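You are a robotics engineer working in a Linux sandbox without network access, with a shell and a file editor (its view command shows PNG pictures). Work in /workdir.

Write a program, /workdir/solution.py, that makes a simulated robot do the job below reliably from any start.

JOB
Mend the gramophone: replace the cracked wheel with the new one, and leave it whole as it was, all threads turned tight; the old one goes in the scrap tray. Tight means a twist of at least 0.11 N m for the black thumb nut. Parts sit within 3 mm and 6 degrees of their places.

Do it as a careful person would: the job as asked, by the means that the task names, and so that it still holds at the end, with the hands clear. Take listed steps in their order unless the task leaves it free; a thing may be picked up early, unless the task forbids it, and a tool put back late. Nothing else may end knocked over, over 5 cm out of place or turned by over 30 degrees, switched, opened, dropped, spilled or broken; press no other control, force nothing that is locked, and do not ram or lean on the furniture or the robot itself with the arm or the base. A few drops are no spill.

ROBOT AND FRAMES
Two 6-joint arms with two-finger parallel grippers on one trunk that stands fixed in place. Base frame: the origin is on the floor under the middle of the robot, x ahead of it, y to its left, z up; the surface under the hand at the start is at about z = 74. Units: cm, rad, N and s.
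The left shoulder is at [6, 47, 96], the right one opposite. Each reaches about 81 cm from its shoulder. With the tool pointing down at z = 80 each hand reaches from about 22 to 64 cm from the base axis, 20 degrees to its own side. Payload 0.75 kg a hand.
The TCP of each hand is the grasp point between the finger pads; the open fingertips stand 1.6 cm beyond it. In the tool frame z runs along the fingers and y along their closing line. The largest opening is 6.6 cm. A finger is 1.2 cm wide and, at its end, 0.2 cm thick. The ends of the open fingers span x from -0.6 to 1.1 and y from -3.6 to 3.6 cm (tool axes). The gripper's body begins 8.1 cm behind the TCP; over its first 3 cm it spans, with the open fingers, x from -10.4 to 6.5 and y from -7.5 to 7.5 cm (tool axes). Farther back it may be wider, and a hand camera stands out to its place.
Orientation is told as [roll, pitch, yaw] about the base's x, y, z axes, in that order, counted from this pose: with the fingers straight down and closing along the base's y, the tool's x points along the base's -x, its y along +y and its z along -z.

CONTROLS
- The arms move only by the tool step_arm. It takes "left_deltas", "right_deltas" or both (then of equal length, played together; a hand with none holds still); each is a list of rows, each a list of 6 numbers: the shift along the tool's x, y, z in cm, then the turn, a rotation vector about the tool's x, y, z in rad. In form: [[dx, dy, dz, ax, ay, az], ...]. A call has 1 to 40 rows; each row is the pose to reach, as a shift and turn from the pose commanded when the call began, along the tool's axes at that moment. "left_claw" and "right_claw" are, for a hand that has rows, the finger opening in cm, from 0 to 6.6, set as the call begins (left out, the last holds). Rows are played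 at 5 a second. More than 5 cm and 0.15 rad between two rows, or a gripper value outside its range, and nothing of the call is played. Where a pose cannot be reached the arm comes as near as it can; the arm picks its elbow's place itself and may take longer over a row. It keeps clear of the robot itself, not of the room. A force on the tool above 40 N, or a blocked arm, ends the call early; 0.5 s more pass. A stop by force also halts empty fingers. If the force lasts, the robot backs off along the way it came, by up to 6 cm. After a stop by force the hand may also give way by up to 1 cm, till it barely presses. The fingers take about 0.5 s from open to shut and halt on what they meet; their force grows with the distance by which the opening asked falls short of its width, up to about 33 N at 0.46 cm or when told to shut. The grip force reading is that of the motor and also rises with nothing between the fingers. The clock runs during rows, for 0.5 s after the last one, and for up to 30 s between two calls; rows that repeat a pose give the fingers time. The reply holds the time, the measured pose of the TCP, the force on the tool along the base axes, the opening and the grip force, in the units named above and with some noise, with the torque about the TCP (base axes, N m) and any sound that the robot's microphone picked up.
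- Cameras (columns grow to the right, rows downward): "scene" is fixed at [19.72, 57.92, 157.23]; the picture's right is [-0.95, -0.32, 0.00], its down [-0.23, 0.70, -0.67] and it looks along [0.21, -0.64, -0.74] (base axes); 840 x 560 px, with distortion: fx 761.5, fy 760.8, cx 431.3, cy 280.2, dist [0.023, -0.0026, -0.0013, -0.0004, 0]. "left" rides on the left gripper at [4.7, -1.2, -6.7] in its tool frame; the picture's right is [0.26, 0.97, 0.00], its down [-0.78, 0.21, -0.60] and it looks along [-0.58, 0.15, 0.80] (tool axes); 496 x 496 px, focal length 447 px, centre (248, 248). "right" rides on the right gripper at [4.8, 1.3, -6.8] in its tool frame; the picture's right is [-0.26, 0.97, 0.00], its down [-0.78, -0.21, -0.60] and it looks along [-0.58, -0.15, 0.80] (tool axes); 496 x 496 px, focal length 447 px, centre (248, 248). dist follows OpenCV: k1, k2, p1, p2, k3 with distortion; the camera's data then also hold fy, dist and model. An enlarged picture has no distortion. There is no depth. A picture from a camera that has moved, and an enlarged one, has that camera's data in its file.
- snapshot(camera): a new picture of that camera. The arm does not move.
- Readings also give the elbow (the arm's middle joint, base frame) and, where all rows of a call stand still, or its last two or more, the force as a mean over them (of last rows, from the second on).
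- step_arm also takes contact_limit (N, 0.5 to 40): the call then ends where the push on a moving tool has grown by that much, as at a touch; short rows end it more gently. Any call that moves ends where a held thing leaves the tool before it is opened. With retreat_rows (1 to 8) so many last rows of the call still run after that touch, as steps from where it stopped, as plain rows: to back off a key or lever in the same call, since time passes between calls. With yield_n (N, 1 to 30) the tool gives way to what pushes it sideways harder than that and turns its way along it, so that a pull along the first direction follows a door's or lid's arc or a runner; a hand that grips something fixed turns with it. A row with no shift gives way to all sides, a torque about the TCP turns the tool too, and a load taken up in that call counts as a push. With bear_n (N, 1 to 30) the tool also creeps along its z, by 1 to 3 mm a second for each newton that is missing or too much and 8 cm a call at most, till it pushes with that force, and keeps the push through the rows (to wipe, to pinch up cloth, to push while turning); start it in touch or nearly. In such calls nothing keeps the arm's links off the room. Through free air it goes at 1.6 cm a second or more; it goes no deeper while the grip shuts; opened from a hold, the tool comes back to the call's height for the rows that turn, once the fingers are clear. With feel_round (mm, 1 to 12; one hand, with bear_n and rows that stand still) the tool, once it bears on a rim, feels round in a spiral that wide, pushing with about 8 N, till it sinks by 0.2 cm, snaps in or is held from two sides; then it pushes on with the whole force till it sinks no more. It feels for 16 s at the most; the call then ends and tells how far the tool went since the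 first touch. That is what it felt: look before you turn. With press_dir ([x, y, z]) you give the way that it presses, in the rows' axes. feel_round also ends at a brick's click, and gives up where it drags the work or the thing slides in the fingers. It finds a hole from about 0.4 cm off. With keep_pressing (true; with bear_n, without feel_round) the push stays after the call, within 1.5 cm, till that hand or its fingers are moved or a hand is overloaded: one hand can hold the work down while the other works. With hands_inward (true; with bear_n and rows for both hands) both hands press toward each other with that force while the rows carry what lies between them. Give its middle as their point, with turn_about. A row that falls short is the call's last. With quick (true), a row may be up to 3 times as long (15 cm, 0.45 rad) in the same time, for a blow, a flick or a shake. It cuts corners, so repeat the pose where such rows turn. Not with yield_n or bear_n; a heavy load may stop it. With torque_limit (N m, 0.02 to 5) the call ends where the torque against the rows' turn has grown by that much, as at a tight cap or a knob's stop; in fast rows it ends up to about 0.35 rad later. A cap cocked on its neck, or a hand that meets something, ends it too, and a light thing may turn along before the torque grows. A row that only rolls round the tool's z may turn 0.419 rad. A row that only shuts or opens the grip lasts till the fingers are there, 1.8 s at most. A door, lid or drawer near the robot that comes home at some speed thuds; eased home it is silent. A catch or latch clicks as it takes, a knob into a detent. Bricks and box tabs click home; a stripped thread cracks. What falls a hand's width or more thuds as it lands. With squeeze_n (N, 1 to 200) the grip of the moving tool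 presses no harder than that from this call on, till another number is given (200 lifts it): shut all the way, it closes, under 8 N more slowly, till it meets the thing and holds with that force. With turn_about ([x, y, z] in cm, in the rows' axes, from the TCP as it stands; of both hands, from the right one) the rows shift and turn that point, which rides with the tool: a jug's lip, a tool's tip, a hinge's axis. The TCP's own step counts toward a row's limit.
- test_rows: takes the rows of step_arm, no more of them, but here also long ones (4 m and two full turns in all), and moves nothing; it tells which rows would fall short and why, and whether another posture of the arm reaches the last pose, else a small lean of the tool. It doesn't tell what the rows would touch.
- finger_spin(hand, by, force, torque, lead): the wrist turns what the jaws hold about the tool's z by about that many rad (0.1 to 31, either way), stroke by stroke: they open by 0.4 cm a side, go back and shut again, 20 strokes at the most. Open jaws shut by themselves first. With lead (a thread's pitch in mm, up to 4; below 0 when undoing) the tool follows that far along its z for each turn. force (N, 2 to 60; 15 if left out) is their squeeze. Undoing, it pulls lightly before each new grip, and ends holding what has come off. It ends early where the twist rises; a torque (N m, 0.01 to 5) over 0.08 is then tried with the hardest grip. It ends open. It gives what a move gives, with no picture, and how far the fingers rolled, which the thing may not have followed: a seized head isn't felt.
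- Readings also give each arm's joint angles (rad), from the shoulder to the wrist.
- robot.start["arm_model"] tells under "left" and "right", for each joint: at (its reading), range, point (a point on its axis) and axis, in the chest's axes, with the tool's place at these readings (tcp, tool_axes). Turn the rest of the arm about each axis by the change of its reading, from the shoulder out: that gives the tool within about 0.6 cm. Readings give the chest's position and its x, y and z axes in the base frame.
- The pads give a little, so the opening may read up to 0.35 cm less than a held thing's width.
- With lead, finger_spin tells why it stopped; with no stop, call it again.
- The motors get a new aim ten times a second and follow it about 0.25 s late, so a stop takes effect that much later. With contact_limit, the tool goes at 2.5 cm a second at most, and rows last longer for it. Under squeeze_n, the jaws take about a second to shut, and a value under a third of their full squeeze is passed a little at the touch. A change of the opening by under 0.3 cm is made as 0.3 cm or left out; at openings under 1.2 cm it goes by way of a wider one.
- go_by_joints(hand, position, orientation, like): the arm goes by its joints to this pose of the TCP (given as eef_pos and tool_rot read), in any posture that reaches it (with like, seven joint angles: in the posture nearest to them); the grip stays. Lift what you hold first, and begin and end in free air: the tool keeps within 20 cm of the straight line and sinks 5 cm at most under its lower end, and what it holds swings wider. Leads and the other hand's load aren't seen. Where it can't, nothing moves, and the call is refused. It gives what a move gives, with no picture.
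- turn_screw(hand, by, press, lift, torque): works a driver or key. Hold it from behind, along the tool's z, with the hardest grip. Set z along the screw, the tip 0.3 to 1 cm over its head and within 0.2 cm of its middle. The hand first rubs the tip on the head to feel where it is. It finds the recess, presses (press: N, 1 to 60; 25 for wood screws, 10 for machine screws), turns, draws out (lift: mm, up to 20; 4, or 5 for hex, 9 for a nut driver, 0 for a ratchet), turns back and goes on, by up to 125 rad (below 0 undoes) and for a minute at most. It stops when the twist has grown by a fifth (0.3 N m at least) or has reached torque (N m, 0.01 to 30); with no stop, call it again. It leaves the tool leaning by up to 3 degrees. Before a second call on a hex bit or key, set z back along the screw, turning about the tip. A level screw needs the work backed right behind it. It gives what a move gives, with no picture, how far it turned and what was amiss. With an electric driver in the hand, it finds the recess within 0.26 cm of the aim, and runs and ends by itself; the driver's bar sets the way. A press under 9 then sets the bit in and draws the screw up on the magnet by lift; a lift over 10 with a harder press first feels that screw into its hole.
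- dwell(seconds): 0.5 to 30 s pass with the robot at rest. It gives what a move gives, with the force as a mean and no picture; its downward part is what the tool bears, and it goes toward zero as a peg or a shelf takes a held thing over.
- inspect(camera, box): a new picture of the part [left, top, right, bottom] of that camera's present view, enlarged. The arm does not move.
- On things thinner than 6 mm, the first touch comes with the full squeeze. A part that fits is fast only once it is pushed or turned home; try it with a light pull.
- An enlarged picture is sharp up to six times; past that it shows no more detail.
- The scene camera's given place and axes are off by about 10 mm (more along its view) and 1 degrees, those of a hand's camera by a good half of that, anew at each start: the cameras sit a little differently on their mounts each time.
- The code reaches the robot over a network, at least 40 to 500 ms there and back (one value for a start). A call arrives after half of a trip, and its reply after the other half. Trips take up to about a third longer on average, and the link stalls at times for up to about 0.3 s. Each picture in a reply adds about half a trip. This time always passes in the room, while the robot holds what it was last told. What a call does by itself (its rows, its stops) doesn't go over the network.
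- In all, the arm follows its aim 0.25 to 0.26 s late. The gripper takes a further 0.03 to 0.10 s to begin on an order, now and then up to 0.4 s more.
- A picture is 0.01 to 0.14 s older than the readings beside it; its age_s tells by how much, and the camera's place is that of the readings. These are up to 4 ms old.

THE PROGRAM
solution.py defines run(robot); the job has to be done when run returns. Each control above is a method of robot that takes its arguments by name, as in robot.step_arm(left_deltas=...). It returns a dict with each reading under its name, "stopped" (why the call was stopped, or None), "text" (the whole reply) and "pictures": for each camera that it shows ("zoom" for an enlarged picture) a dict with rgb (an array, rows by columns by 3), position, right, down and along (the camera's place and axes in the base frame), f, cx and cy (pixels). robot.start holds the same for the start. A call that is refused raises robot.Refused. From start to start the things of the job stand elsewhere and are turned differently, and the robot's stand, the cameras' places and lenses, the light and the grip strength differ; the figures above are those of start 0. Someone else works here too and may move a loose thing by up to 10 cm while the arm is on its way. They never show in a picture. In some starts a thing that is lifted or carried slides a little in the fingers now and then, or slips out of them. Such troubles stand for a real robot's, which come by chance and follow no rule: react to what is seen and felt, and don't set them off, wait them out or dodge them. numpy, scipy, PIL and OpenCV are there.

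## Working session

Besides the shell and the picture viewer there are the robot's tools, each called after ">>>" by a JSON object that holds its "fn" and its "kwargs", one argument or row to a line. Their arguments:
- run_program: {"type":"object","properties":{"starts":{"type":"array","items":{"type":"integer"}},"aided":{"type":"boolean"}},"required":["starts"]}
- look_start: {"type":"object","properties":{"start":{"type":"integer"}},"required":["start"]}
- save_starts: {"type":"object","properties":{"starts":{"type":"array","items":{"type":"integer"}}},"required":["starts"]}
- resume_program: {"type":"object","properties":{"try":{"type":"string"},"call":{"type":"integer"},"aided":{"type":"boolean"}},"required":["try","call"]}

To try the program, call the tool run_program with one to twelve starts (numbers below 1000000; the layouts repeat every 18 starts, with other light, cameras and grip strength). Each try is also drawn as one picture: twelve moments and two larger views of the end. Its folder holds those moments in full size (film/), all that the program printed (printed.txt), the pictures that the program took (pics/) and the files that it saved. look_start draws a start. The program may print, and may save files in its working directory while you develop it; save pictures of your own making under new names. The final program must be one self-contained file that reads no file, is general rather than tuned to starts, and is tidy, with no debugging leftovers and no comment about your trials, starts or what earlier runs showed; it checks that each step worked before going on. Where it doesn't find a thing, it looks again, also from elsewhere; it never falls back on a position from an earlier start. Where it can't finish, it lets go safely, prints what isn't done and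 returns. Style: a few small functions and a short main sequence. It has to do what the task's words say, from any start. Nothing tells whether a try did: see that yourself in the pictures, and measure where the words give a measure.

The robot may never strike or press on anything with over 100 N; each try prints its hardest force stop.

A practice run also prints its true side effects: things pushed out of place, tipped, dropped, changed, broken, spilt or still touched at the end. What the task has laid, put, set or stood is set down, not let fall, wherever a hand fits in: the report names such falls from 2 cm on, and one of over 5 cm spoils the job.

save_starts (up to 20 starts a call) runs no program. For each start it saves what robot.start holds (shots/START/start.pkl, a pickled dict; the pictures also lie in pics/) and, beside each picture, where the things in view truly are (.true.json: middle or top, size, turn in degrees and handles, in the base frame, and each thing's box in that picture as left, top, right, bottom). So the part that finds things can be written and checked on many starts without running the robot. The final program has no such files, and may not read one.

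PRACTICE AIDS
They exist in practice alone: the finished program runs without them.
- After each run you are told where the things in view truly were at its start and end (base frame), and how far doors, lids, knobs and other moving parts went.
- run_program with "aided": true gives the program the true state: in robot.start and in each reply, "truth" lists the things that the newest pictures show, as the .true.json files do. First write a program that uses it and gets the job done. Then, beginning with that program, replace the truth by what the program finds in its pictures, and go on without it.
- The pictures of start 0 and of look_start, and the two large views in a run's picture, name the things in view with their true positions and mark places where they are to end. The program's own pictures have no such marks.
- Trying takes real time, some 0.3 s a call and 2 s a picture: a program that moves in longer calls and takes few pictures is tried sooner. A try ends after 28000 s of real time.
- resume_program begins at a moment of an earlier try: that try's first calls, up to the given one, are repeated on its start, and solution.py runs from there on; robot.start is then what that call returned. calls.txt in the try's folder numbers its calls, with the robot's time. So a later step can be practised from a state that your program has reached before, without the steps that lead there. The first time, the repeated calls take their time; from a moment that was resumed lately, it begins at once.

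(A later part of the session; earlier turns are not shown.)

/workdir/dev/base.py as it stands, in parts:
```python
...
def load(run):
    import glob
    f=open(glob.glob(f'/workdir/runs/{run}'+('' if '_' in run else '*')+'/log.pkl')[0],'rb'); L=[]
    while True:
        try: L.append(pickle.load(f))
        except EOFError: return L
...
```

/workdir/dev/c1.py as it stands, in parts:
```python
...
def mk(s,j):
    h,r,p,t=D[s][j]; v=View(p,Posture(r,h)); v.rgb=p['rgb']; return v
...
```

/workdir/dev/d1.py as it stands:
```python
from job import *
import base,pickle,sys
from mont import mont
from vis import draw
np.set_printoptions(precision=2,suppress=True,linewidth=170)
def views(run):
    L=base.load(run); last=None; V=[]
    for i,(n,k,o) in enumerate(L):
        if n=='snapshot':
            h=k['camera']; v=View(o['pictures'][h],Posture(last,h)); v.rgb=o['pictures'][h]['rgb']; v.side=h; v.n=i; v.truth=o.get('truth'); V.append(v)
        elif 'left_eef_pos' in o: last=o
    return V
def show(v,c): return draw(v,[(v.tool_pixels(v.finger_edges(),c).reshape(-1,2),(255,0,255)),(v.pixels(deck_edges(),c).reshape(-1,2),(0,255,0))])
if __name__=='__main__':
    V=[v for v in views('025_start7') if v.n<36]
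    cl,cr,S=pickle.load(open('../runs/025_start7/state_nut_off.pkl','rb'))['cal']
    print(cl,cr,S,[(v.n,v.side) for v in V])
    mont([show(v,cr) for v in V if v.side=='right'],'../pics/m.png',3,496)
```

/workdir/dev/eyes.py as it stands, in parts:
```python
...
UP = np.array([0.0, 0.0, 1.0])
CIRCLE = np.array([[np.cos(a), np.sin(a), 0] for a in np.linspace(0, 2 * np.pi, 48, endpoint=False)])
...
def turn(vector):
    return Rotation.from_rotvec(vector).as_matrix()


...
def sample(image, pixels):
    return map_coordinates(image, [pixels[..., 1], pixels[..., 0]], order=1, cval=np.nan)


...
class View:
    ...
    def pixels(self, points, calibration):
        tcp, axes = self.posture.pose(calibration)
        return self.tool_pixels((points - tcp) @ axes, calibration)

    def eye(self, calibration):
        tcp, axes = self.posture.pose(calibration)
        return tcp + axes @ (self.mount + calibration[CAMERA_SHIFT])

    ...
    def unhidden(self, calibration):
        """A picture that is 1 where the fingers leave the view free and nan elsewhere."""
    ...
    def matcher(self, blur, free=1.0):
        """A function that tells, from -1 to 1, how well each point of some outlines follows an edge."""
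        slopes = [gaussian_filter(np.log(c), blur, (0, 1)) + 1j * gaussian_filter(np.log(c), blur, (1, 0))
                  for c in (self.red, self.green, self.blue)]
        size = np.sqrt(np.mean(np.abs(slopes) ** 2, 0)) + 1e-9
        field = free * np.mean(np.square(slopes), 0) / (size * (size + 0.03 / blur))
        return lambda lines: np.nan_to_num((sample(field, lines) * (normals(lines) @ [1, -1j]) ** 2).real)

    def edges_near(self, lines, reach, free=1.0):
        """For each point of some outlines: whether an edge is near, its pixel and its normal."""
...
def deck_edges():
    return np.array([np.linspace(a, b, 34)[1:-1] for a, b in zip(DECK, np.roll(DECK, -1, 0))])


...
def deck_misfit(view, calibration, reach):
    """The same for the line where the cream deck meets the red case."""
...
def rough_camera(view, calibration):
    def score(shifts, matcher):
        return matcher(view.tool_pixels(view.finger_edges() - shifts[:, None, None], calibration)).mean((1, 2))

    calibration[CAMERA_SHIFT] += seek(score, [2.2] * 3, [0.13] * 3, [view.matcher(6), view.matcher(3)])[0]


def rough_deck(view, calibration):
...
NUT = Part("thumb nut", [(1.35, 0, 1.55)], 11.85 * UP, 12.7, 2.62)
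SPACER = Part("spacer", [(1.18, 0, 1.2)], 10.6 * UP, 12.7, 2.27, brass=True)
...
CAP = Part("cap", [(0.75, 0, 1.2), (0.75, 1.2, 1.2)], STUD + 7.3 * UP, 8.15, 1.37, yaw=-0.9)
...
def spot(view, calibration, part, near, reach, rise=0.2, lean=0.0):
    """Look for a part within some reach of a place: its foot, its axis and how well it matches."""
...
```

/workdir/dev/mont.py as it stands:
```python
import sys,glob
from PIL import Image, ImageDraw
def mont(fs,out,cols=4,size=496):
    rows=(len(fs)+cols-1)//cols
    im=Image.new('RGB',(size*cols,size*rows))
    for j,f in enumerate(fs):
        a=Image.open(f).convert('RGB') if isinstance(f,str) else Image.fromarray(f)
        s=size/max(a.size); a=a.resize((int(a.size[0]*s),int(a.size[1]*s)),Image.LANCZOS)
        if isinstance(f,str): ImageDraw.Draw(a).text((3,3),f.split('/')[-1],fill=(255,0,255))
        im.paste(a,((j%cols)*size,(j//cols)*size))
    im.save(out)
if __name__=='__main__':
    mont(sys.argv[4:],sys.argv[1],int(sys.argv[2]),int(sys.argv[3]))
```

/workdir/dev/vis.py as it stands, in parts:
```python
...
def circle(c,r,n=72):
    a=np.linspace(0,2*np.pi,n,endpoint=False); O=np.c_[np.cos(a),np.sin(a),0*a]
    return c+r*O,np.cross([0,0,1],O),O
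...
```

```bash
cd /workdir; cut -c1-170 runs/026_start12/trace.txt; cat runs/026_start10/trace.txt
```

```text
== 0 find the gramophone call 0 t 0.0
28 cal left [ 1.2  0.1 -0.1 -0.9  3.   1.8  2.1] [-0.22 -0.28 -0.05] [107, 118, 1, 61, 40, 27, 27, 16, 76] [0.2 0.2 1.8 0.2 0.4 0.2 0.5 0.3 0.1]
47 cal right [-0.9 -0.  -0.2  0.1 -1.7  0.3 -3.5] [-0.08  0.2   0.47] [108, 114, 1, 60, 51, 30, 46] [0.2 0.2 1.5 0.1 0.1 0.1 0.2]
== 1 take the thumb nut off call 48 t 61.1
52 deck [-0.03  0.01 -0.   -0.  ] [43.5 10.5 74. ]
52 find thumb nut [-0.03 -0.3  11.63] err [-0.03 -0.3  -0.27] 0 0 0.45
  on_pin True True
63 stroke thumb nut est [0.01 0.05 0.05] F[ 4.9 -4.1  0.6] Tz-0.1 w2.69  
66 stroke thumb nut est [0.01 0.04 0.19] F[ 4.6 -3.1  0.4] Tz-0.11 w2.69  
69 stroke thumb nut est [-0.01  0.01  0.27] F[ 4.4 -2.   0.7] Tz-0.11 w2.63  
72 stroke thumb nut est [-0.   -0.02  0.34] F[-0.1  1.2  3.8] Tz-0.09 w2.63  
75 stroke thumb nut est [-0.01  0.04  0.44] F[0.8 0.  0.5] Tz-0.07 w2.66  
78 stroke thumb nut est [0.01 0.03 0.51] F[ 1.8 -1.2  3.7] Tz-0.06 w2.66  
82 stroke thumb nut est [ 0.05 -0.02  0.6 ] F[ 1.4 -2.  -0.3] Tz-0.07 w2.69  
83 pull [ 0.07 -0.05 14.36] 0.09 F[ 1.4  0.3 -0.6] Tz-0.05 w2.69  
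84 pull [ 0.07 -0.06 14.39] 0.12 F[ 2.2 -1.2 -0.9] Tz-0.05 w2.69  
85 pull [ 0.06 -0.07 14.41] 0.14 F[ 2.2 -0.5 -2.6] Tz-0.02 w2.69  
86 pull [ 0.2  -0.27 15.04] 0.77 F[ 2.2 -1.8 -2.2] Tz-0.05 w2.69  
92 down thumb nut est [-0.36 -0.11 -0.47] true [-0.7 -0.2 -0. ] 0 F[-2.8  1.2  8.6] Tz0.06 w2.63  
== 2 take the spacer off call 95 t 168.2
99 deck [ 0.    0.01 -0.    0.  ] [43.5 10.5 74. ]
99 find spacer [-0.03  0.3  10.95] err [-0.03  0.3   0.35] 0 0 0.68
  on_pin True True
106 take spacer est [-0.1   0.06 -0.04] F[ 4.6 -4.4  0.2] Tz0.02 w2.27  
111 down spacer est [-0.14  0.07 -0.42] true [-0.3  0.1 -0. ] 0 F[ 0.8 -0.3  5.8] Tz0.0 w2.27  
== 3 take the platter off call 114 t 199.3
118 deck [ 0.02 -0.01 -0.   -0.  ] [43.5 10.5 74. ]
118 find platter [ 0.07 -0.07  6.48] err [ 0.07 -0.07 -0.12] 0 0 0.74
  on_pin True True
125 take platter est [ 0.03 -0.06 -0.05] F[ 4.7 -3.8  4.3] Tz0.0 w3.56  
131 down platter est [ 0.06  0.12 -0.24] true [-0.2  0.1  0. ] 0 F[-5.9  3.2  9.1] Tz-0.13 w3.56  
== 4 take the cap off call 134 t 231.6
138 deck [-0.03 -0.01 -0.    0.  ] [43.5 10.5 74. ]
138 find cap [-3.79  4.1   7.68] err [0.01 0.3  0.38] 0 0 0.77
  on_pin True True
147 take cap est [-0.    0.07  0.01] F[ 0.3 -0.9 -0.3] Tz-0.08 w1.4  
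156 hold [-8.49 -6.72  6.98] 5 F[-2.8 -0.3 20.3] Tz-0.07 w0.0  
157 pull [-3.59  3.62  9.15] -0.0 F[-0.7 -0.5 -2.8] Tz0.0 w1.4  
158 pull [-3.59  3.62  9.16] 0.01 F[-0.7  0.8 -4.5] Tz-0.01 w1.4  
159 pull [-3.59  3.62  9.16] 0.01 F[ 1.3 -1.4 -7.3] Tz0.04 w1.4  
160 pull [-3.58  3.62  9.17] 0.02 F[  1.6  -1.6 -10.6] Tz0.03 w1.4  
161 pull [-3.59  3.62  9.17] 0.02 F[  2.6  -3.3 -13.2] Tz0.05 w1.4  
162 pull [-3.59  3.62  9.17] 0.02 F[  1.8  -1.6 -15. ] Tz0.01 w1.4  
163 pull [-2.97  3.01 11.62] 2.47 F[ 0.4 -1.5 -2.7] Tz0.01 w1.4  ['heard: pop']
172 down cap est [-0.11  0.12 -0.31] true [-0.3  0.2 -0. ] 0 F[-1.   1.5 13.1] Tz-0.12 w1.4  
== 5 take the cracked wheel off call 175 t 296.2
179 deck [ 0.02  0.   -0.   -0.  ] [43.5 10.5 74. ]
179 find cracked wheel [-3.81  3.83  6.2 ] err [-0.01  0.03 -0.1 ] 0 0 0.58
  on_pin True True
185 take cracked wheel est [ 0.03 -0.03  0.  ] F[ 2.5 -2.2  4.6] Tz0.06 w4.98  
192 down cracked wheel est [-0.02 -0.04 -0.02] true [0.   0.16 0.  ] 0 F[-1.8  4.2 10.6] Tz-0.03 w4.98  
== 6 put the cracked wheel in the scrap tray call 195 t 326.9
201 tray [ -9.72 -30.21  23.99] [  5.31 -28.91   0.4 ] F[-3.3 -3.1 -1.6] Tz0.04 w6.58  
205 find cracked wheel [-15.09  -6.25  -0.23] err [ 0.11 -0.25 -0.23] 2 0 0.68
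208 find cracked wheel [-15.14  -6.21  -0.28] err [ 0.06 -0.21 -0.28] 3 0 0.67
214 take cracked wheel est [ 0.01 -0.04  0.02] F[ 0.  -2.   1.1] Tz0.07 w4.98  
219 down cracked wheel est [-0.05  0.12 -0.03] true [-0.11  0.01  0.  ] 0 F[-3.2 -1.8  4.3] Tz0.0 w4.93  
== 7 fetch the new wheel call 222 t 366.1
227 find new wheel [ -9.09 -22.02   0.41] err [ 0.21 -0.32 -0.29] 17 17 0.67
230 find new wheel [ -9.22 -21.85   0.71] err [ 0.08 -0.15  0.01] 15 17 0.85
235 take new wheel est [-0.08 -0.    0.01] F[-0.7 -1.1 -0.2] Tz0.02 w4.93  
241 down new wheel est [ 0.14  0.27 -0.14] true [0.   0.36 0.  ] 0 F[2.8 4.8 5.3] Tz-0.05 w4.9  
== 8 fit the new wheel call 246 t 404.7
250 deck [ 0.01 -0.01 -0.    0.  ] [43.5 10.5 74. ]
250 find new wheel [-3.72  3.66  5.84] err [11.48  9.76  5.84] 0 0 0.0
  on_pin False False
254 find new wheel [-15.3   -6.19   0.11] err [-0.1  -0.09  0.11] 0 0 0.88
257 find new wheel [-15.26  -6.19   0.04] err [-0.06 -0.09  0.04] 0 0 0.86
261 take new wheel est [ 0.03  0.11 -0.  ] F[-0.5  1.   0.2] Tz-0.04 w4.87  
265 over new wheel est [0.02 0.   2.03] true [0. 0. 2.] 1 F[ 3.5 -3.6 -0.9] Tz-0.03 w4.87  
267 probe new wheel est [-0.06  0.1   1.19] true [-0.1  0.1  1.2] 1 0.66 F[ 2.7 -1.7 -2.3] Tz0.04 w4.87  
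269 home new wheel est [-0.05  0.05 -0.02] true [-0.1  0.  -0. ] 1 F[ 0.2 -1.2  4.6] Tz-0.03 w4.87  
276 deck [-0.04  0.02 -0.   -0.  ] [43.5 10.5 74. ]
276 find new wheel [-3.79  4.04  6.56] err [0.11 0.24 0.26] 0 0 0.86
  on_pin True True
== 9 fit the cap call 276 t 452.0
279 deck [ 0.02  0.01 -0.    0.  ] [43.5 10.5 74. ]
279 find cap [-3.72  3.66  6.84] err [nan nan nan] 0 -1 0.0
  on_pin False False
283 find cap [-13.56  18.13  -0.38] err [ 0.24 -0.07 -0.38] 0 0 0.77
286 find cap [-13.58  18.09  -0.37] err [ 0.22 -0.11 -0.37] 0 0 0.73
289 take cap est [ 0.07 -0.1  -0.  ] F[-1.1  0.8  1. ] Tz0.03 w1.37  
293 over cap est [ 0.02 -0.02  1.16] true [0.  0.  1.3] 0 F[ 2.2 -2.3  0.1] Tz-0.02 w1.37  
295 probe cap est [-0.01  0.02  0.23] true [-0.1  0.1  0.4] 0 0.62 F[ 4.1 -2.5 -1.8] Tz0.01 w1.37  
298 home cap est [ 0.03 -0.02  0.  ] true [-0.1  0.   0.2] 1 F[ 0.8 -1.6  7.7] Tz-0.02 w1.37  
306 press cap est [ 0.2  -0.25  0.14] F[ 1.1 -1.8  6.6] Tz-0.01 w0.0  
307 press cap est [ 0.2  -0.24  0.12] F[ 0.8  1.  12.4] Tz0.03 w0.0  
308 press cap est [ 0.19 -0.23  0.12] F[ 0.9  0.  12.8] Tz-0.01 w0.0  
309 press cap est [ 0.2  -0.23  0.1 ] F[-1.   0.8 19.5] Tz-0.04 w0.0  
310 press cap est [ 0.24 -0.2  -0.03] F[-0.3  0.2 24.3] Tz-0.05 w0.0  ['heard: snap']
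316 deck [ 0.   -0.02 -0.    0.  ] [43.5 10.5 74. ]
316 find cap [-3.8   4.05  7.6 ] err [0.   0.25 0.3 ] 0 0 0.83
  on_pin True True
== 10 fit the platter call 316 t 508.8
319 deck [ 0.02  0.01 -0.   -0.  ] [43.5 10.5 74. ]
319 find platter [0.28 0.14 7.1 ] err [ -1.52 -22.46   7.1 ] 0 0 0.11
  on_pin False False
322 find platter [ 2.08 22.62 -0.3 ] err [ 0.28  0.02 -0.3 ] 0 0 0.7
325 find platter [ 2.08 22.64 -0.33] err [ 0.28  0.04 -0.33] 0 0 0.69
330 take platter est [-0.02  0.02  0.01] F[-0.3  0.3  0.3] Tz-0.04 w3.56  
338 over platter est [-0.08  0.11  4.26] true [0.  0.  4.4] 0 F[-1.1  1.8 -1.7] Tz-0.05 w3.56  
340 probe platter est [-0.07  0.08  3.05] true [0.  0.  3.2] 0 1.05 F[-2.5  0.7 -4.1] Tz0.04 w3.56  
342 home platter est [ 0.23 -0.08  2.65] true [ 0.  -0.1  2.9] 4 F[-8.2  8.6 21. ] Tz-0.09 w3.56  
349 deck [-0.02 -0.01 -0.    0.  ] [43.5 10.5 74. ]
349 find platter [ 0.11 -0.1   6.41] err [ 0.11 -0.1  -0.19] 0 0 0.77
  on_pin True True
== 11 fit the spacer call 349 t 559.2
352 deck [ 0.   -0.01 -0.   -0.  ] [43.5 10.5 74. ]
352 find spacer [ 0.08 -0.14 10.14] err [ 12.88 -24.74  10.14] 0 0 0.0
  on_pin False False
356 find spacer [-12.5   24.59  -0.44] err [ 0.3  -0.01 -0.44] 0 0 0.86
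359 find spacer [-12.54  24.58  -0.37] err [ 0.26 -0.02 -0.37] 0 0 0.85
365 take spacer est [-0.02 -0.   -0.01] F[ 2.5 -1.4 -0.1] Tz-0.02 w2.27  
370 over spacer est [-0.1  -0.04  2.41] true [-0.1 -0.1  2.4] 0 F[ 1.8 -0.9 -0.3] Tz0.0 w2.27  
372 probe spacer est [-0.11  0.15  1.18] true [-0.1  0.1  1.2] 1 0.92 F[ 1.4 -1.4  0.1] Tz0.01 w2.27  
377 home spacer est [ 0.   -0.02 -0.05] true [ 0.  -0.1  0. ] 0 F[0.3 0.7 8.3] Tz0.0 w2.27  
384 deck [ 0.03  0.03 -0.   -0.  ] [43.5 10.5 74. ]
384 find spacer [-0.05  0.3  11.02] err [-0.05  0.4   0.42] 0 0 0.73
  on_pin True True
== 12 fit the thumb nut call 384 t 611.2
387 deck [-0.03 -0.02 -0.   -0.  ] [43.5 10.5 74. ]
387 find thumb nut [ 0.01 -0.3  11.79] err [ 13.11 -31.1   11.79] 0 0 0.27
  on_pin False False
391 find thumb nut [-12.63  30.97  -0.6 ] err [ 0.47  0.17 -0.6 ] 0 0 0.78
394 find thumb nut [-12.64  30.93  -0.6 ] err [ 0.46  0.13 -0.6 ] 0 0 0.76
398 take thumb nut est [ 0.12  0.01 -0.  ] F[3.1 0.3 3.5] Tz-0.02 w2.63  
402 over thumb nut est [ 0.02 -0.04  1.16] true [-0.3  -0.1   1.35] 0 F[-0.1 -0.8 -0.6] Tz0.03 w2.63  
404 probe thumb nut est [-0.06  0.04  0.69] true [-0.4   0.    0.85] 1 0.16 F[ 4.  -3.5  5.6] Tz0.02 w2.63  
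406 probe thumb nut est [0.29 0.04 0.56] true [0.   0.   0.75] 5 0.29 F[ 5.8 -5.2  6. ] Tz-0.04 w2.63  
408 probe thumb nut est [-0.3  -0.19  0.72] true [-0.6  -0.3   0.95] 0 0.13 F[-2.   1.5  2. ] Tz-0.01 w2.63  
410 stroke thumb nut est [ 0.13 -0.2   0.72] F[-0.6 -1.   5.3] Tz0.03 w2.63  
411 pull [ 0.02 -0.16 14.49] 0.01 F[ 2.  -1.6  3.7] Tz-0.03 w2.63  
412 pull [ 0.08 -0.21 14.51] 0.03 F[ 5.3 -4.6  0.2] Tz-0.05 w2.63  
413 pull [-0.01 -0.1  14.5 ] 0.02 F[ 0.9 -1.5 -1.8] Tz-0.04 w2.63  
414 pull [ 0.01 -0.15 14.54] 0.06 F[ 1.3 -1.2 -2.8] Tz-0.02 w2.63  
415 pull [ 0.1  -0.21 15.09] 0.61 F[ 2.6 -2.5 -2.7] Tz0.05 w2.63  
416 Trouble: the thread did not take
422 down thumb nut est [ 0.02 -0.05 -0.57] true [-0.7 -0.1 -0. ] 0 F[-0.4  0.4  5.9] Tz0.02 w2.63  
432 deck [-0.01 -0.02 -0.    0.  ] [43.5 10.5 74. ]
432 find thumb nut [ 0.08 -0.3  11.66] err [ 13.28 -31.2   11.66] 0 0 0.27
  on_pin False False
436 find thumb nut [-12.59  31.03  -0.7 ] err [ 0.61  0.13 -0.7 ] 0 0 0.8
439 find thumb nut [-12.64  30.99  -0.68] err [ 0.56  0.09 -0.68] 0 0 0.76
444 take thumb nut est [-0.   -0.13  0.  ] F[ 0.5 -0.1  0.1] Tz0.08 w2.63  
450 over thumb nut est [-0.13  0.08  1.24] true [-0.3   0.    1.55] 1 F[-5.4  3.7 -0.4] Tz-0.07 w2.63  
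452 probe thumb nut est [0.17 0.01 0.36] true [0.   0.   0.65] 0 0.49 F[-1.6  1.4 -1.4] Tz0.04 w2.63  
454 stroke thumb nut est [-0.19  0.11  0.26] F[-8.3  6.9  5.2] Tz0.1 w2.63  
455 pull [-0.32  0.17 14.04] 0.01 F[-2.3  1.9  4.4] Tz0.07 w2.63  
456 pull [-0.33  0.17 14.04] 0.01 F[-2.3  2.2  1.9] Tz0.07 w2.63  
457 pull [-0.33  0.18 14.05] 0.02 F[-5.6  4.3 -2.5] Tz0.11 w2.63  
458 pull [-0.33  0.18 14.05] 0.02 F[-4.8  1.6 -4. ] Tz0.08 w2.63  
459 pull [-0.33  0.18 14.06] 0.03 F[-0.5 -1.5 -7. ] Tz0.12 w2.63  
465 stroke thumb nut est [0.01 0.02 0.59] F[-0.1 -0.5  0.2] Tz0.11 w2.66  
468 stroke thumb nut est [-0.01  0.01  0.52] F[-1.7  0.4 -2.2] Tz0.09 w2.66  
471 stroke thumb nut est [ 0.14 -0.05  0.47] F[-0.4 -0.8  0.6] Tz0.11 w2.69  
475 stroke thumb nut est [-0.04  0.04  0.39] F[ 2.1 -3.3  4.3] Tz0.06 w2.69  
480 stroke thumb nut est [-0.05  0.03  0.18] F[-1.4  1.9  0.4] Tz0.08 w2.69  
483 stroke thumb nut est [ 0.06 -0.03  0.2 ] F[-4.5  2.9  0.1] Tz0.23 w2.63  
486 stroke thumb nut est [ 0.13 -0.36  0.14] F[ 1.2 -2.4 -0.5] Tz-0.22 w2.66 stopped in row 6 (left hand): the torque grew by the amount asked; the commanded pose is now 
491 tight thumb nut est [ 0.01  0.02 -0.1 ] F[ 3.9 -4.1 -0.2] Tz0.22 w2.66  
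492 tight thumb nut est [ 0.05 -0.04 -0.1 ] F[ 2.5 -4.7  0. ] Tz0.13 w2.66  
493 tight thumb nut est [ 0.07 -0.09 -0.11] F[ 2.1 -3.  -0.1] Tz0.25 w2.66  
494 tight thumb nut est [ 0.06 -0.09 -0.1 ] F[-0.2 -2.3  0.2] Tz0.24 w2.63  
495 tight thumb nut est [ 0.05 -0.09 -0.11] F[ 0.4 -3.   0.8] Tz0.28 w2.63  
496 tight thumb nut est [ 0.05 -0.09 -0.11] F[ 0.4 -2.9  0.1] Tz0.28 w2.63  
497 tight thumb nut est [ 0.02 -0.07 -0.11] F[-1.1  0.3  0.3] Tz0.35 w2.63  
498 tight thumb nut est [ 0.03 -0.08 -0.11] F[ 3.2 -4.9  1.2] Tz0.45 w2.66  
504 deck [ 0.01 -0.05 -0.   -0.  ] [43.5 10.4 74. ]
504 find thumb nut [ 0.13 -0.3  11.54] err [ 0.13 -0.3  -0.36] 0 0 0.49
  on_pin True True
== 0 find the gramophone call 0 t 0.0
28 cal left [ 0.4  0.  -0.3  0.3  1.2  0.4  1. ] [ 0.04 -0.19  0.05] [109, 120, 1, 61, 41, 27, 21, 19, 54] [0.3 0.2 1.1 0.1 0.3 0.1 0.7 0.2 0.2]
44 Trouble: the gramophone is not to be made out
74 cal left [ 0.6  0.  -0.4  0.4  1.1  0.4  0.6] [ 0.04 -0.15  0.08] [109, 120, 1, 62, 44, 28, 26, 20, 51] [0.4 0.4 0.5 0.2 0.4 0.1 0.6 0.2 0.3]
90 Trouble: the gramophone is not to be made out
```

```bash
cd /workdir/dev; cat > d2.py <<'E'
from d1 import *
run=sys.argv[1]; V=views(run)[:15]; ims=[]
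rough=np.r_[47,15,74,np.zeros(13)]; rough_deck(V[0],rough); print(rough[:4]); ims.append(show(V[0],rough))
for h in('left','right'):
  R=[v for v in V[1:] if v.side==h]; c=rough.copy()
  if not R: break
  ev=[(finger_misfit,R[0]),(finger_misfit,R[1]),(height_misfit,R[0])]
  rough_camera(R[0],c); c=fit(ev,c,rough,CALIBRATION_SPREAD)
  for v in R[2:8]:
    if len(ev)==3:
        rough_deck(v,c); print('rough',c[:4])
        if h in sys.argv: ims.append(show(v,c))
    ev.append((deck_misfit,v)); c=fit(ev,c,rough,CALIBRATION_SPREAD); r=deck_misfit(v,c,3)(c); print(v.n,c[:3],np.degrees(c[3:10]),c[10:13],len(r),np.median(abs(r)))
    if h in sys.argv: ims.append(show(v,c))
  rough[[0,1,3]]=c[[0,1,3]]
mont(ims,'../pics/m.png',4,420)
E
python d2.py 026_start10 right
```

```text
[48.49 10.61 74.    0.02]
rough [48.34 10.2  74.    0.05]
13 [48.59 10.25 74.  ] [ 1.65 -0.   -0.   -0.    0.47 -0.02  0.01] [ 0.07 -0.2   0.08] 61 0.05053155268580927
16 [48.53 10.03 74.06] [-0.25  0.   -0.17  0.06  0.57  0.22  1.87] [ 0.07 -0.2   0.08] 41 0.06443429256586339
19 [48.25 10.49 73.89] [ 0.13 -0.   -0.05  0.36  0.69  0.49  1.32] [ 0.06 -0.19  0.06] 27 0.08757724291805564
22 [48.29 10.69 73.76] [ 0.35 -0.    0.18  0.51  0.9   0.39  1.03] [ 0.06 -0.19  0.06] 21 0.03812190674961584
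25 [48.31 10.73 74.04] [ 0.5   0.02 -0.64  1.17  0.88 -0.01  1.03] [ 0.05 -0.2   0.06] 19 0.3124698287956018
28 [48.64 10.71 74.15] [ 0.44  0.02 -0.28  0.26  1.22  0.39  0.99] [ 0.04 -0.19  0.05] 54 0.21934603365113742
rough [48.8   8.34 74.    0.04]
38 [49.85  9.84 74.07] [-0.95  0.   -0.06 -0.07 -0.2  -1.04 -0.05] [0.17 0.1  0.19] 58 0.1448167139305751
41 [48.85 10.87 74.11] [ 0.47  0.   -0.13 -0.06  0.79 -1.3  -2.04] [0.17 0.09 0.19] 50 0.08929038670328118
44 [48.56 11.01 74.29] [ 0.64  0.   -0.27 -0.25  1.12 -0.93 -2.36] [0.17 0.09 0.19] 10 0.038003136574680255
```

View /workdir/pics/m.png

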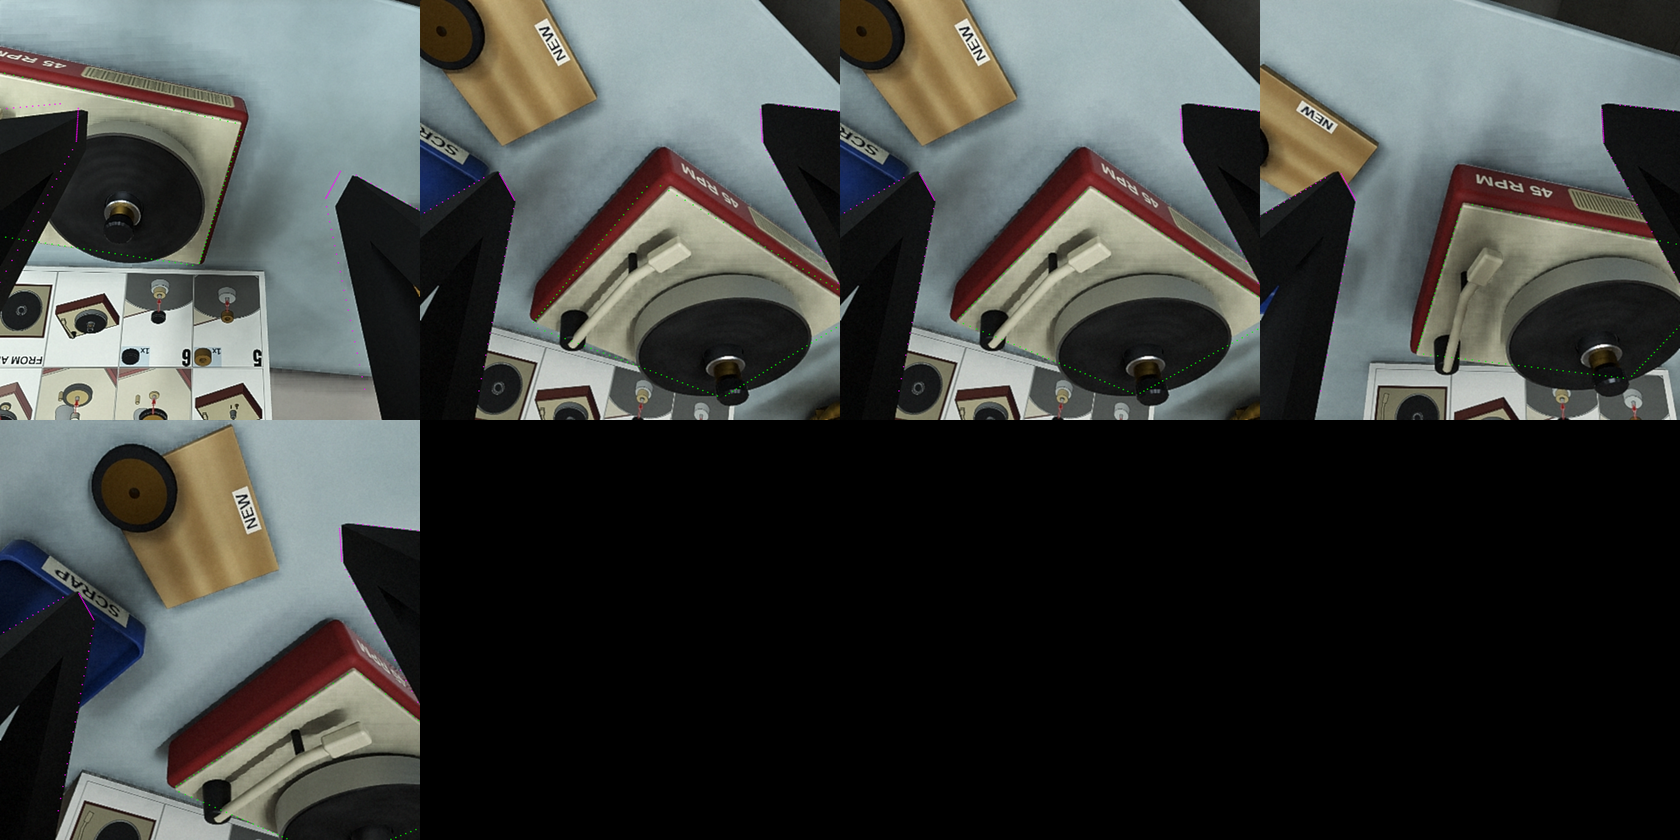

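```bash
cd /workdir/dev; cat c3.py; cat > d7.py <<'E'
from d1 import *
def ring(dr,e): return np.array([r*CIRCLE+np.where(CIRCLE@e>r,a,b)[:,None]*UP for r,a,b in dr])
def crop(v,c,part,foot,ax=UP,half=None,size=400,mark=True):
    R=turn(np.cross(UP,ax)); px=v.pixels(ring(part.drums,v.eye(c)-foot)@R.T+foot,c).reshape(-1,2); m=px.mean(0); half=half or np.ptp(px,axis=0).max()*.75; k=size/2/half
    im=cv2.warpAffine(v.rgb,np.array([[k,0,size/2-k*m[0]],[0,k,size/2-k*m[1]]]),(size,size),flags=cv2.INTER_CUBIC); im=(255*(im/255.)**.7).astype(np.uint8)
    if mark:
        for p in (px-m)*k+size/2: cv2.circle(im,tuple(int(round(x)) for x in p),1,(0,255,0),-1)
    return im
P={p.name:p for p in (NUT,SPACER,PLATTER,CAP,OLD,NEW)}
def finds(run):
    V={v.n:v for v in views(run)}
    return [(V[n],P[name],c,f,ax,m,t) for n,side,name,c,f,ax,m,t in pickle.load(open(f'../runs/{run}/finds.pkl','rb'))]
if __name__=='__main__':
    F=finds(sys.argv[1]); ns=[int(x) for x in sys.argv[2:]]
    mont([crop(v,c,p,f,ax) for v,p,c,f,ax,m,t in F if v.n in ns],'../pics/m.png',4,400)
E
python d7.py 026_start12 394 439 359 286 387 504 384 316
cat > d8.py <<'E'
from d1 import *
V=views('026_start10')[:15]
rough=np.r_[48.6,10.7,74,np.zeros(13)]
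R=[v for v in V[1:] if v.side=='right']; c=rough.copy()
ev=[(finger_misfit,R[0]),(finger_misfit,R[1]),(height_misfit,R[0])]
rough_camera(R[0],c); c=fit(ev,c,rough,CALIBRATION_SPREAD)
for v in R[2:5]:
    if len(ev)==3: rough_deck(v,c)
    ev.append((deck_misfit,v)); c=fit(ev,c,rough,CALIBRATION_SPREAD)
for v in R[3:5]:
    seen,found,normal=v.edges_near(v.pixels(deck_edges(),c),3,v.unhidden(c))
    for d in(-3,-1.5,3): print(d,sample(v.red/v.green,found+d*normal)[seen][::3])
E
python d8.py
```

```text
from c2 import *
from scipy.optimize import minimize
def ringfit(part,obs,its=3):
    for it in range(its):
        F=[spot(v,c,part,n,.4,.01)[0] for v,c,n in obs]; M=[v.matcher(1,v.unhidden(c)) for v,c,n in obs]
        for i,d0 in enumerate(part.drums):
            sc=lambda d:-np.mean([m(v.pixels(ring([d],v.eye(c)-f)+f,c)).mean() for (v,c,n),f,m in zip(obs,F,M)])
            o=minimize(sc,d0,method='Nelder-Mead',options=dict(initial_simplex=d0+np.vstack([np.zeros(3),np.eye(3)*.1]),xatol=.005,fatol=1e-3))
            part.drums[i]=tuple(o.x.round(2).tolist()); print(part.name,part.drums[i],round(o.fun,3),round(sc(d0),3))
if __name__=='__main__':
  obs=[]
  for s in (7,9,13,17):
    c=C[s,'right'][0]
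    for j in (0,15,17,18,19,22):
        v=mk(s,j); f,a,q=spot(v,c,NEW,np.array([-9,-28,.9]),14,.01)
        if q>.7: obs.append((v,c,f))
  print(len(obs)); ringfit(NEW,obs)
  ringfit(PLATTER,[(mk(s,j),C[s,'left'][0],PLATTER.seat+[0,.1,0]) for s in (0,5,9,16) for j in range(2,9)])
-3 [0.88 0.91 0.95 0.97 2.37 2.21 2.21 2.2  1.82 2.26 2.5  2.27 2.39 2.56 2.57 2.68 2.38 2.49 2.62 2.63 2.54]
-1.5 [0.89 0.91 0.96 0.97 1.59 1.56 1.55 1.47 1.23 1.68 1.88 1.74 1.83 1.96 2.02 2.05 1.85 2.02 1.95 2.07 1.95]
3 [1.01 1.   1.   1.   1.   1.   1.   1.01 1.   1.   1.01 1.01 1.01 1.01 1.01 1.02 1.02 1.   1.   0.99 1.  ]
-3 [0.88 0.96 0.96 0.94 2.52 2.44 2.48 1.39 1.4  1.48 1.47 1.57 1.61 1.6  1.74 1.82 1.92 1.96]
-1.5 [0.9  0.97 0.97 0.93 1.78 1.83 1.87 1.09 1.1  1.12 1.1  1.14 1.15 1.14 1.19 1.23 1.23 1.26]
3 [1.   1.   1.   0.97 1.   1.01 0.99 1.   1.   1.   1.   1.   1.   1.   1.01 0.99 1.   1.  ]
```

View /workdir/pics/m.png

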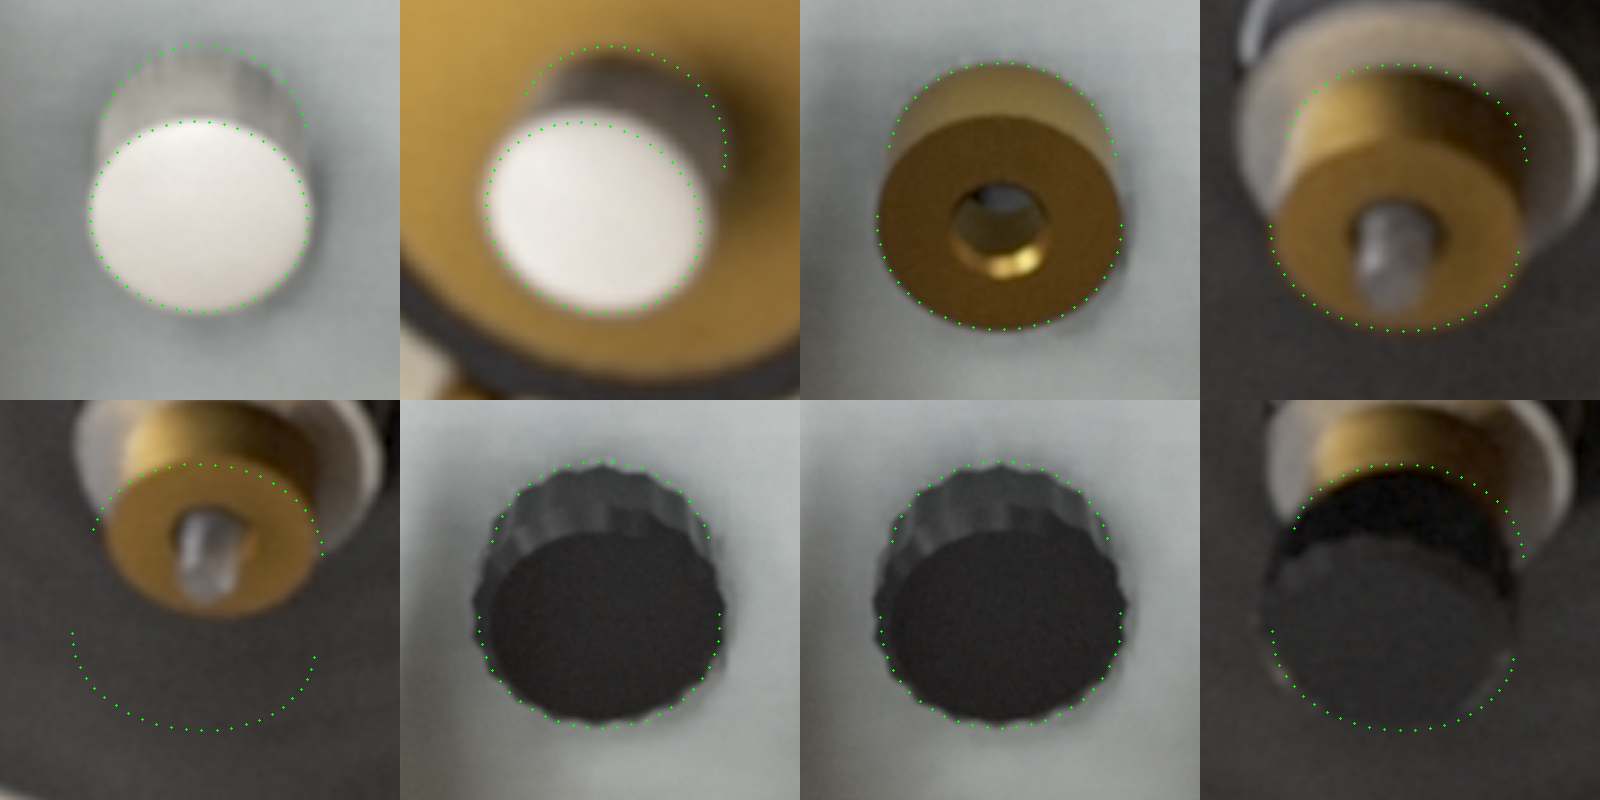

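```bash
cd /workdir/dev; cat > d9.py <<'E'
from d7 import *
import c1
from scipy.optimize import minimize
C=pickle.load(open('C3.pkl','rb'))
def arcfit(obs,d0,near,name):
    M=[v.matcher(1.3,v.unhidden(c)) for v,c,f in obs]
    def sc(d):
        o=[]
        for (v,c,f),m in zip(obs,M):
            s=m(v.pixels((d[0]*CIRCLE+d[1]*UP+f)[None],c))[0]; k=CIRCLE@(v.eye(c)-f)>d[0]
            o.append(s.mean() if near is None else s[k==near].mean())
        return -np.mean(o)
    o=minimize(sc,d0,method='Nelder-Mead',options=dict(initial_simplex=d0+np.vstack([np.zeros(2),np.eye(2)*.07]),xatol=.005,fatol=1e-3)); print(name,o.x,round(o.fun,2)); return o.x
obs=[(c1.mk(s,j),C[s,'left'][0],NUT.seat) for s in c1.D for j in range(2,9)]
b=arcfit(obs,np.array([1.35,.15]),True,'nut bottom on seat'); arcfit(obs,np.array([1.2,1.6]),None,'nut top on seat')
F=finds('026_start12'); F7=finds('025_start7')
for dr in ([(1.35,0,1.55)],[(1.37,.15,1.45)],[(1.37,.2,1.5)],[(1.37,.1,1.5)]):
    NUT.drums=dr
    for v,p,c,f,ax,m,t in F:
        if v.n in(391,394): print(dr,v.n,f,*[np.round(x,2) for x in spot(v,c,NUT,np.r_[f[:2],-.42],.6,.01)[::2]],*[np.round(x,2) for x in spot(v,c,NUT,np.r_[f[:2],-.42],.6,.6)[::2]])
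E
python d9.py
```

```text
nut bottom on seat [ 1.23 -0.01] -0.48
nut top on seat [1.14 1.58] -0.31
[(1.35, 0, 1.55)] 391 [-12.63  30.97  -0.6 ] [-12.72  30.96  -0.43] 0.77 [-12.39  31.    -1.02] 0.81
[(1.35, 0, 1.55)] 394 [-12.64  30.93  -0.6 ] [-12.73  30.91  -0.43] 0.74 [-12.62  30.93  -0.64] 0.76
[(1.37, 0.15, 1.45)] 391 [-12.63  30.97  -0.6 ] [-12.71  30.97  -0.43] 0.8 [-12.41  30.97  -1.02] 0.82
[(1.37, 0.15, 1.45)] 394 [-12.64  30.93  -0.6 ] [-12.73  30.91  -0.43] 0.79 [-12.69  30.92  -0.52] 0.79
[(1.37, 0.2, 1.5)] 391 [-12.63  30.97  -0.6 ] [-12.74  30.96  -0.43] 0.8 [-12.44  30.97  -1.02] 0.82
[(1.37, 0.2, 1.5)] 394 [-12.64  30.93  -0.6 ] [-12.75  30.91  -0.43] 0.79 [-12.68  30.92  -0.57] 0.79
[(1.37, 0.1, 1.5)] 391 [-12.63  30.97  -0.6 ] [-12.72  30.96  -0.43] 0.79 [-12.39  31.    -1.02] 0.82
[(1.37, 0.1, 1.5)] 394 [-12.64  30.93  -0.6 ] [-12.73  30.91  -0.43] 0.77 [-12.62  30.93  -0.63] 0.79
```

```bash
cd /workdir/dev; sed -i 's/\[(1.35, 0, 1.55)\]/[(1.37, 0.15, 1.45)]/' eyes.py; cat > d9.py <<'E'
from d7 import *
F=finds('026_start12')
for v,p,c,f,ax,m,t in F:
    if v.n in(394,439,359,286,325,257):
        for dr in [p.drums]+([[(.75,.1,1.2),(.75,1.2,1.2)],[(.74,.08,1.2),(.74,1.2,1.2)]] if p is CAP else [[(1.18,0,1.2),(1.18,1.2,1.2)]] if p is SPACER else []):
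            p.drums=dr; print(p.name,dr,v.n,f,*[np.round(x,2) for x in spot(v,c,p,np.r_[f[:2],0],1.5,.7)[::2]])
E
python d9.py
```

```text
new wheel [(2.52, 0.2, 0.82), (1.96, 0.96, 1.0)] 257 [-15.26  -6.19   0.04] [-15.26  -6.19   0.04] 0.86
cap [(0.75, 0, 1.2), (0.75, 1.2, 1.2)] 286 [-13.58  18.09  -0.37] [-13.57  18.09  -0.37] 0.73
cap [(0.75, 0.1, 1.2), (0.75, 1.2, 1.2)] 286 [-13.58  18.09  -0.37] [-13.66  18.08  -0.24] 0.74
cap [(0.74, 0.08, 1.2), (0.74, 1.2, 1.2)] 286 [-13.58  18.09  -0.37] [-13.72  18.07  -0.11] 0.73
platter [(8.11, 2.35, 2.58), (8.43, 2.37, 2.5), (1.8, 3.78, 3.97)] 325 [ 2.08 22.64 -0.33] [ 2.08 22.64 -0.33] 0.69
spacer [(1.18, 0, 1.2)] 359 [-12.54  24.58  -0.37] [-12.54  24.58  -0.37] 0.85
spacer [(1.18, 0, 1.2), (1.18, 1.2, 1.2)] 359 [-12.54  24.58  -0.37] [-12.54  24.58  -0.36] 0.87
thumb nut [(1.37, 0.15, 1.45)] 394 [-12.64  30.93  -0.6 ] [-12.69  30.92  -0.51] 0.79
thumb nut [(1.37, 0.15, 1.45)] 439 [-12.64  30.99  -0.68] [-12.7   30.97  -0.59] 0.79
```

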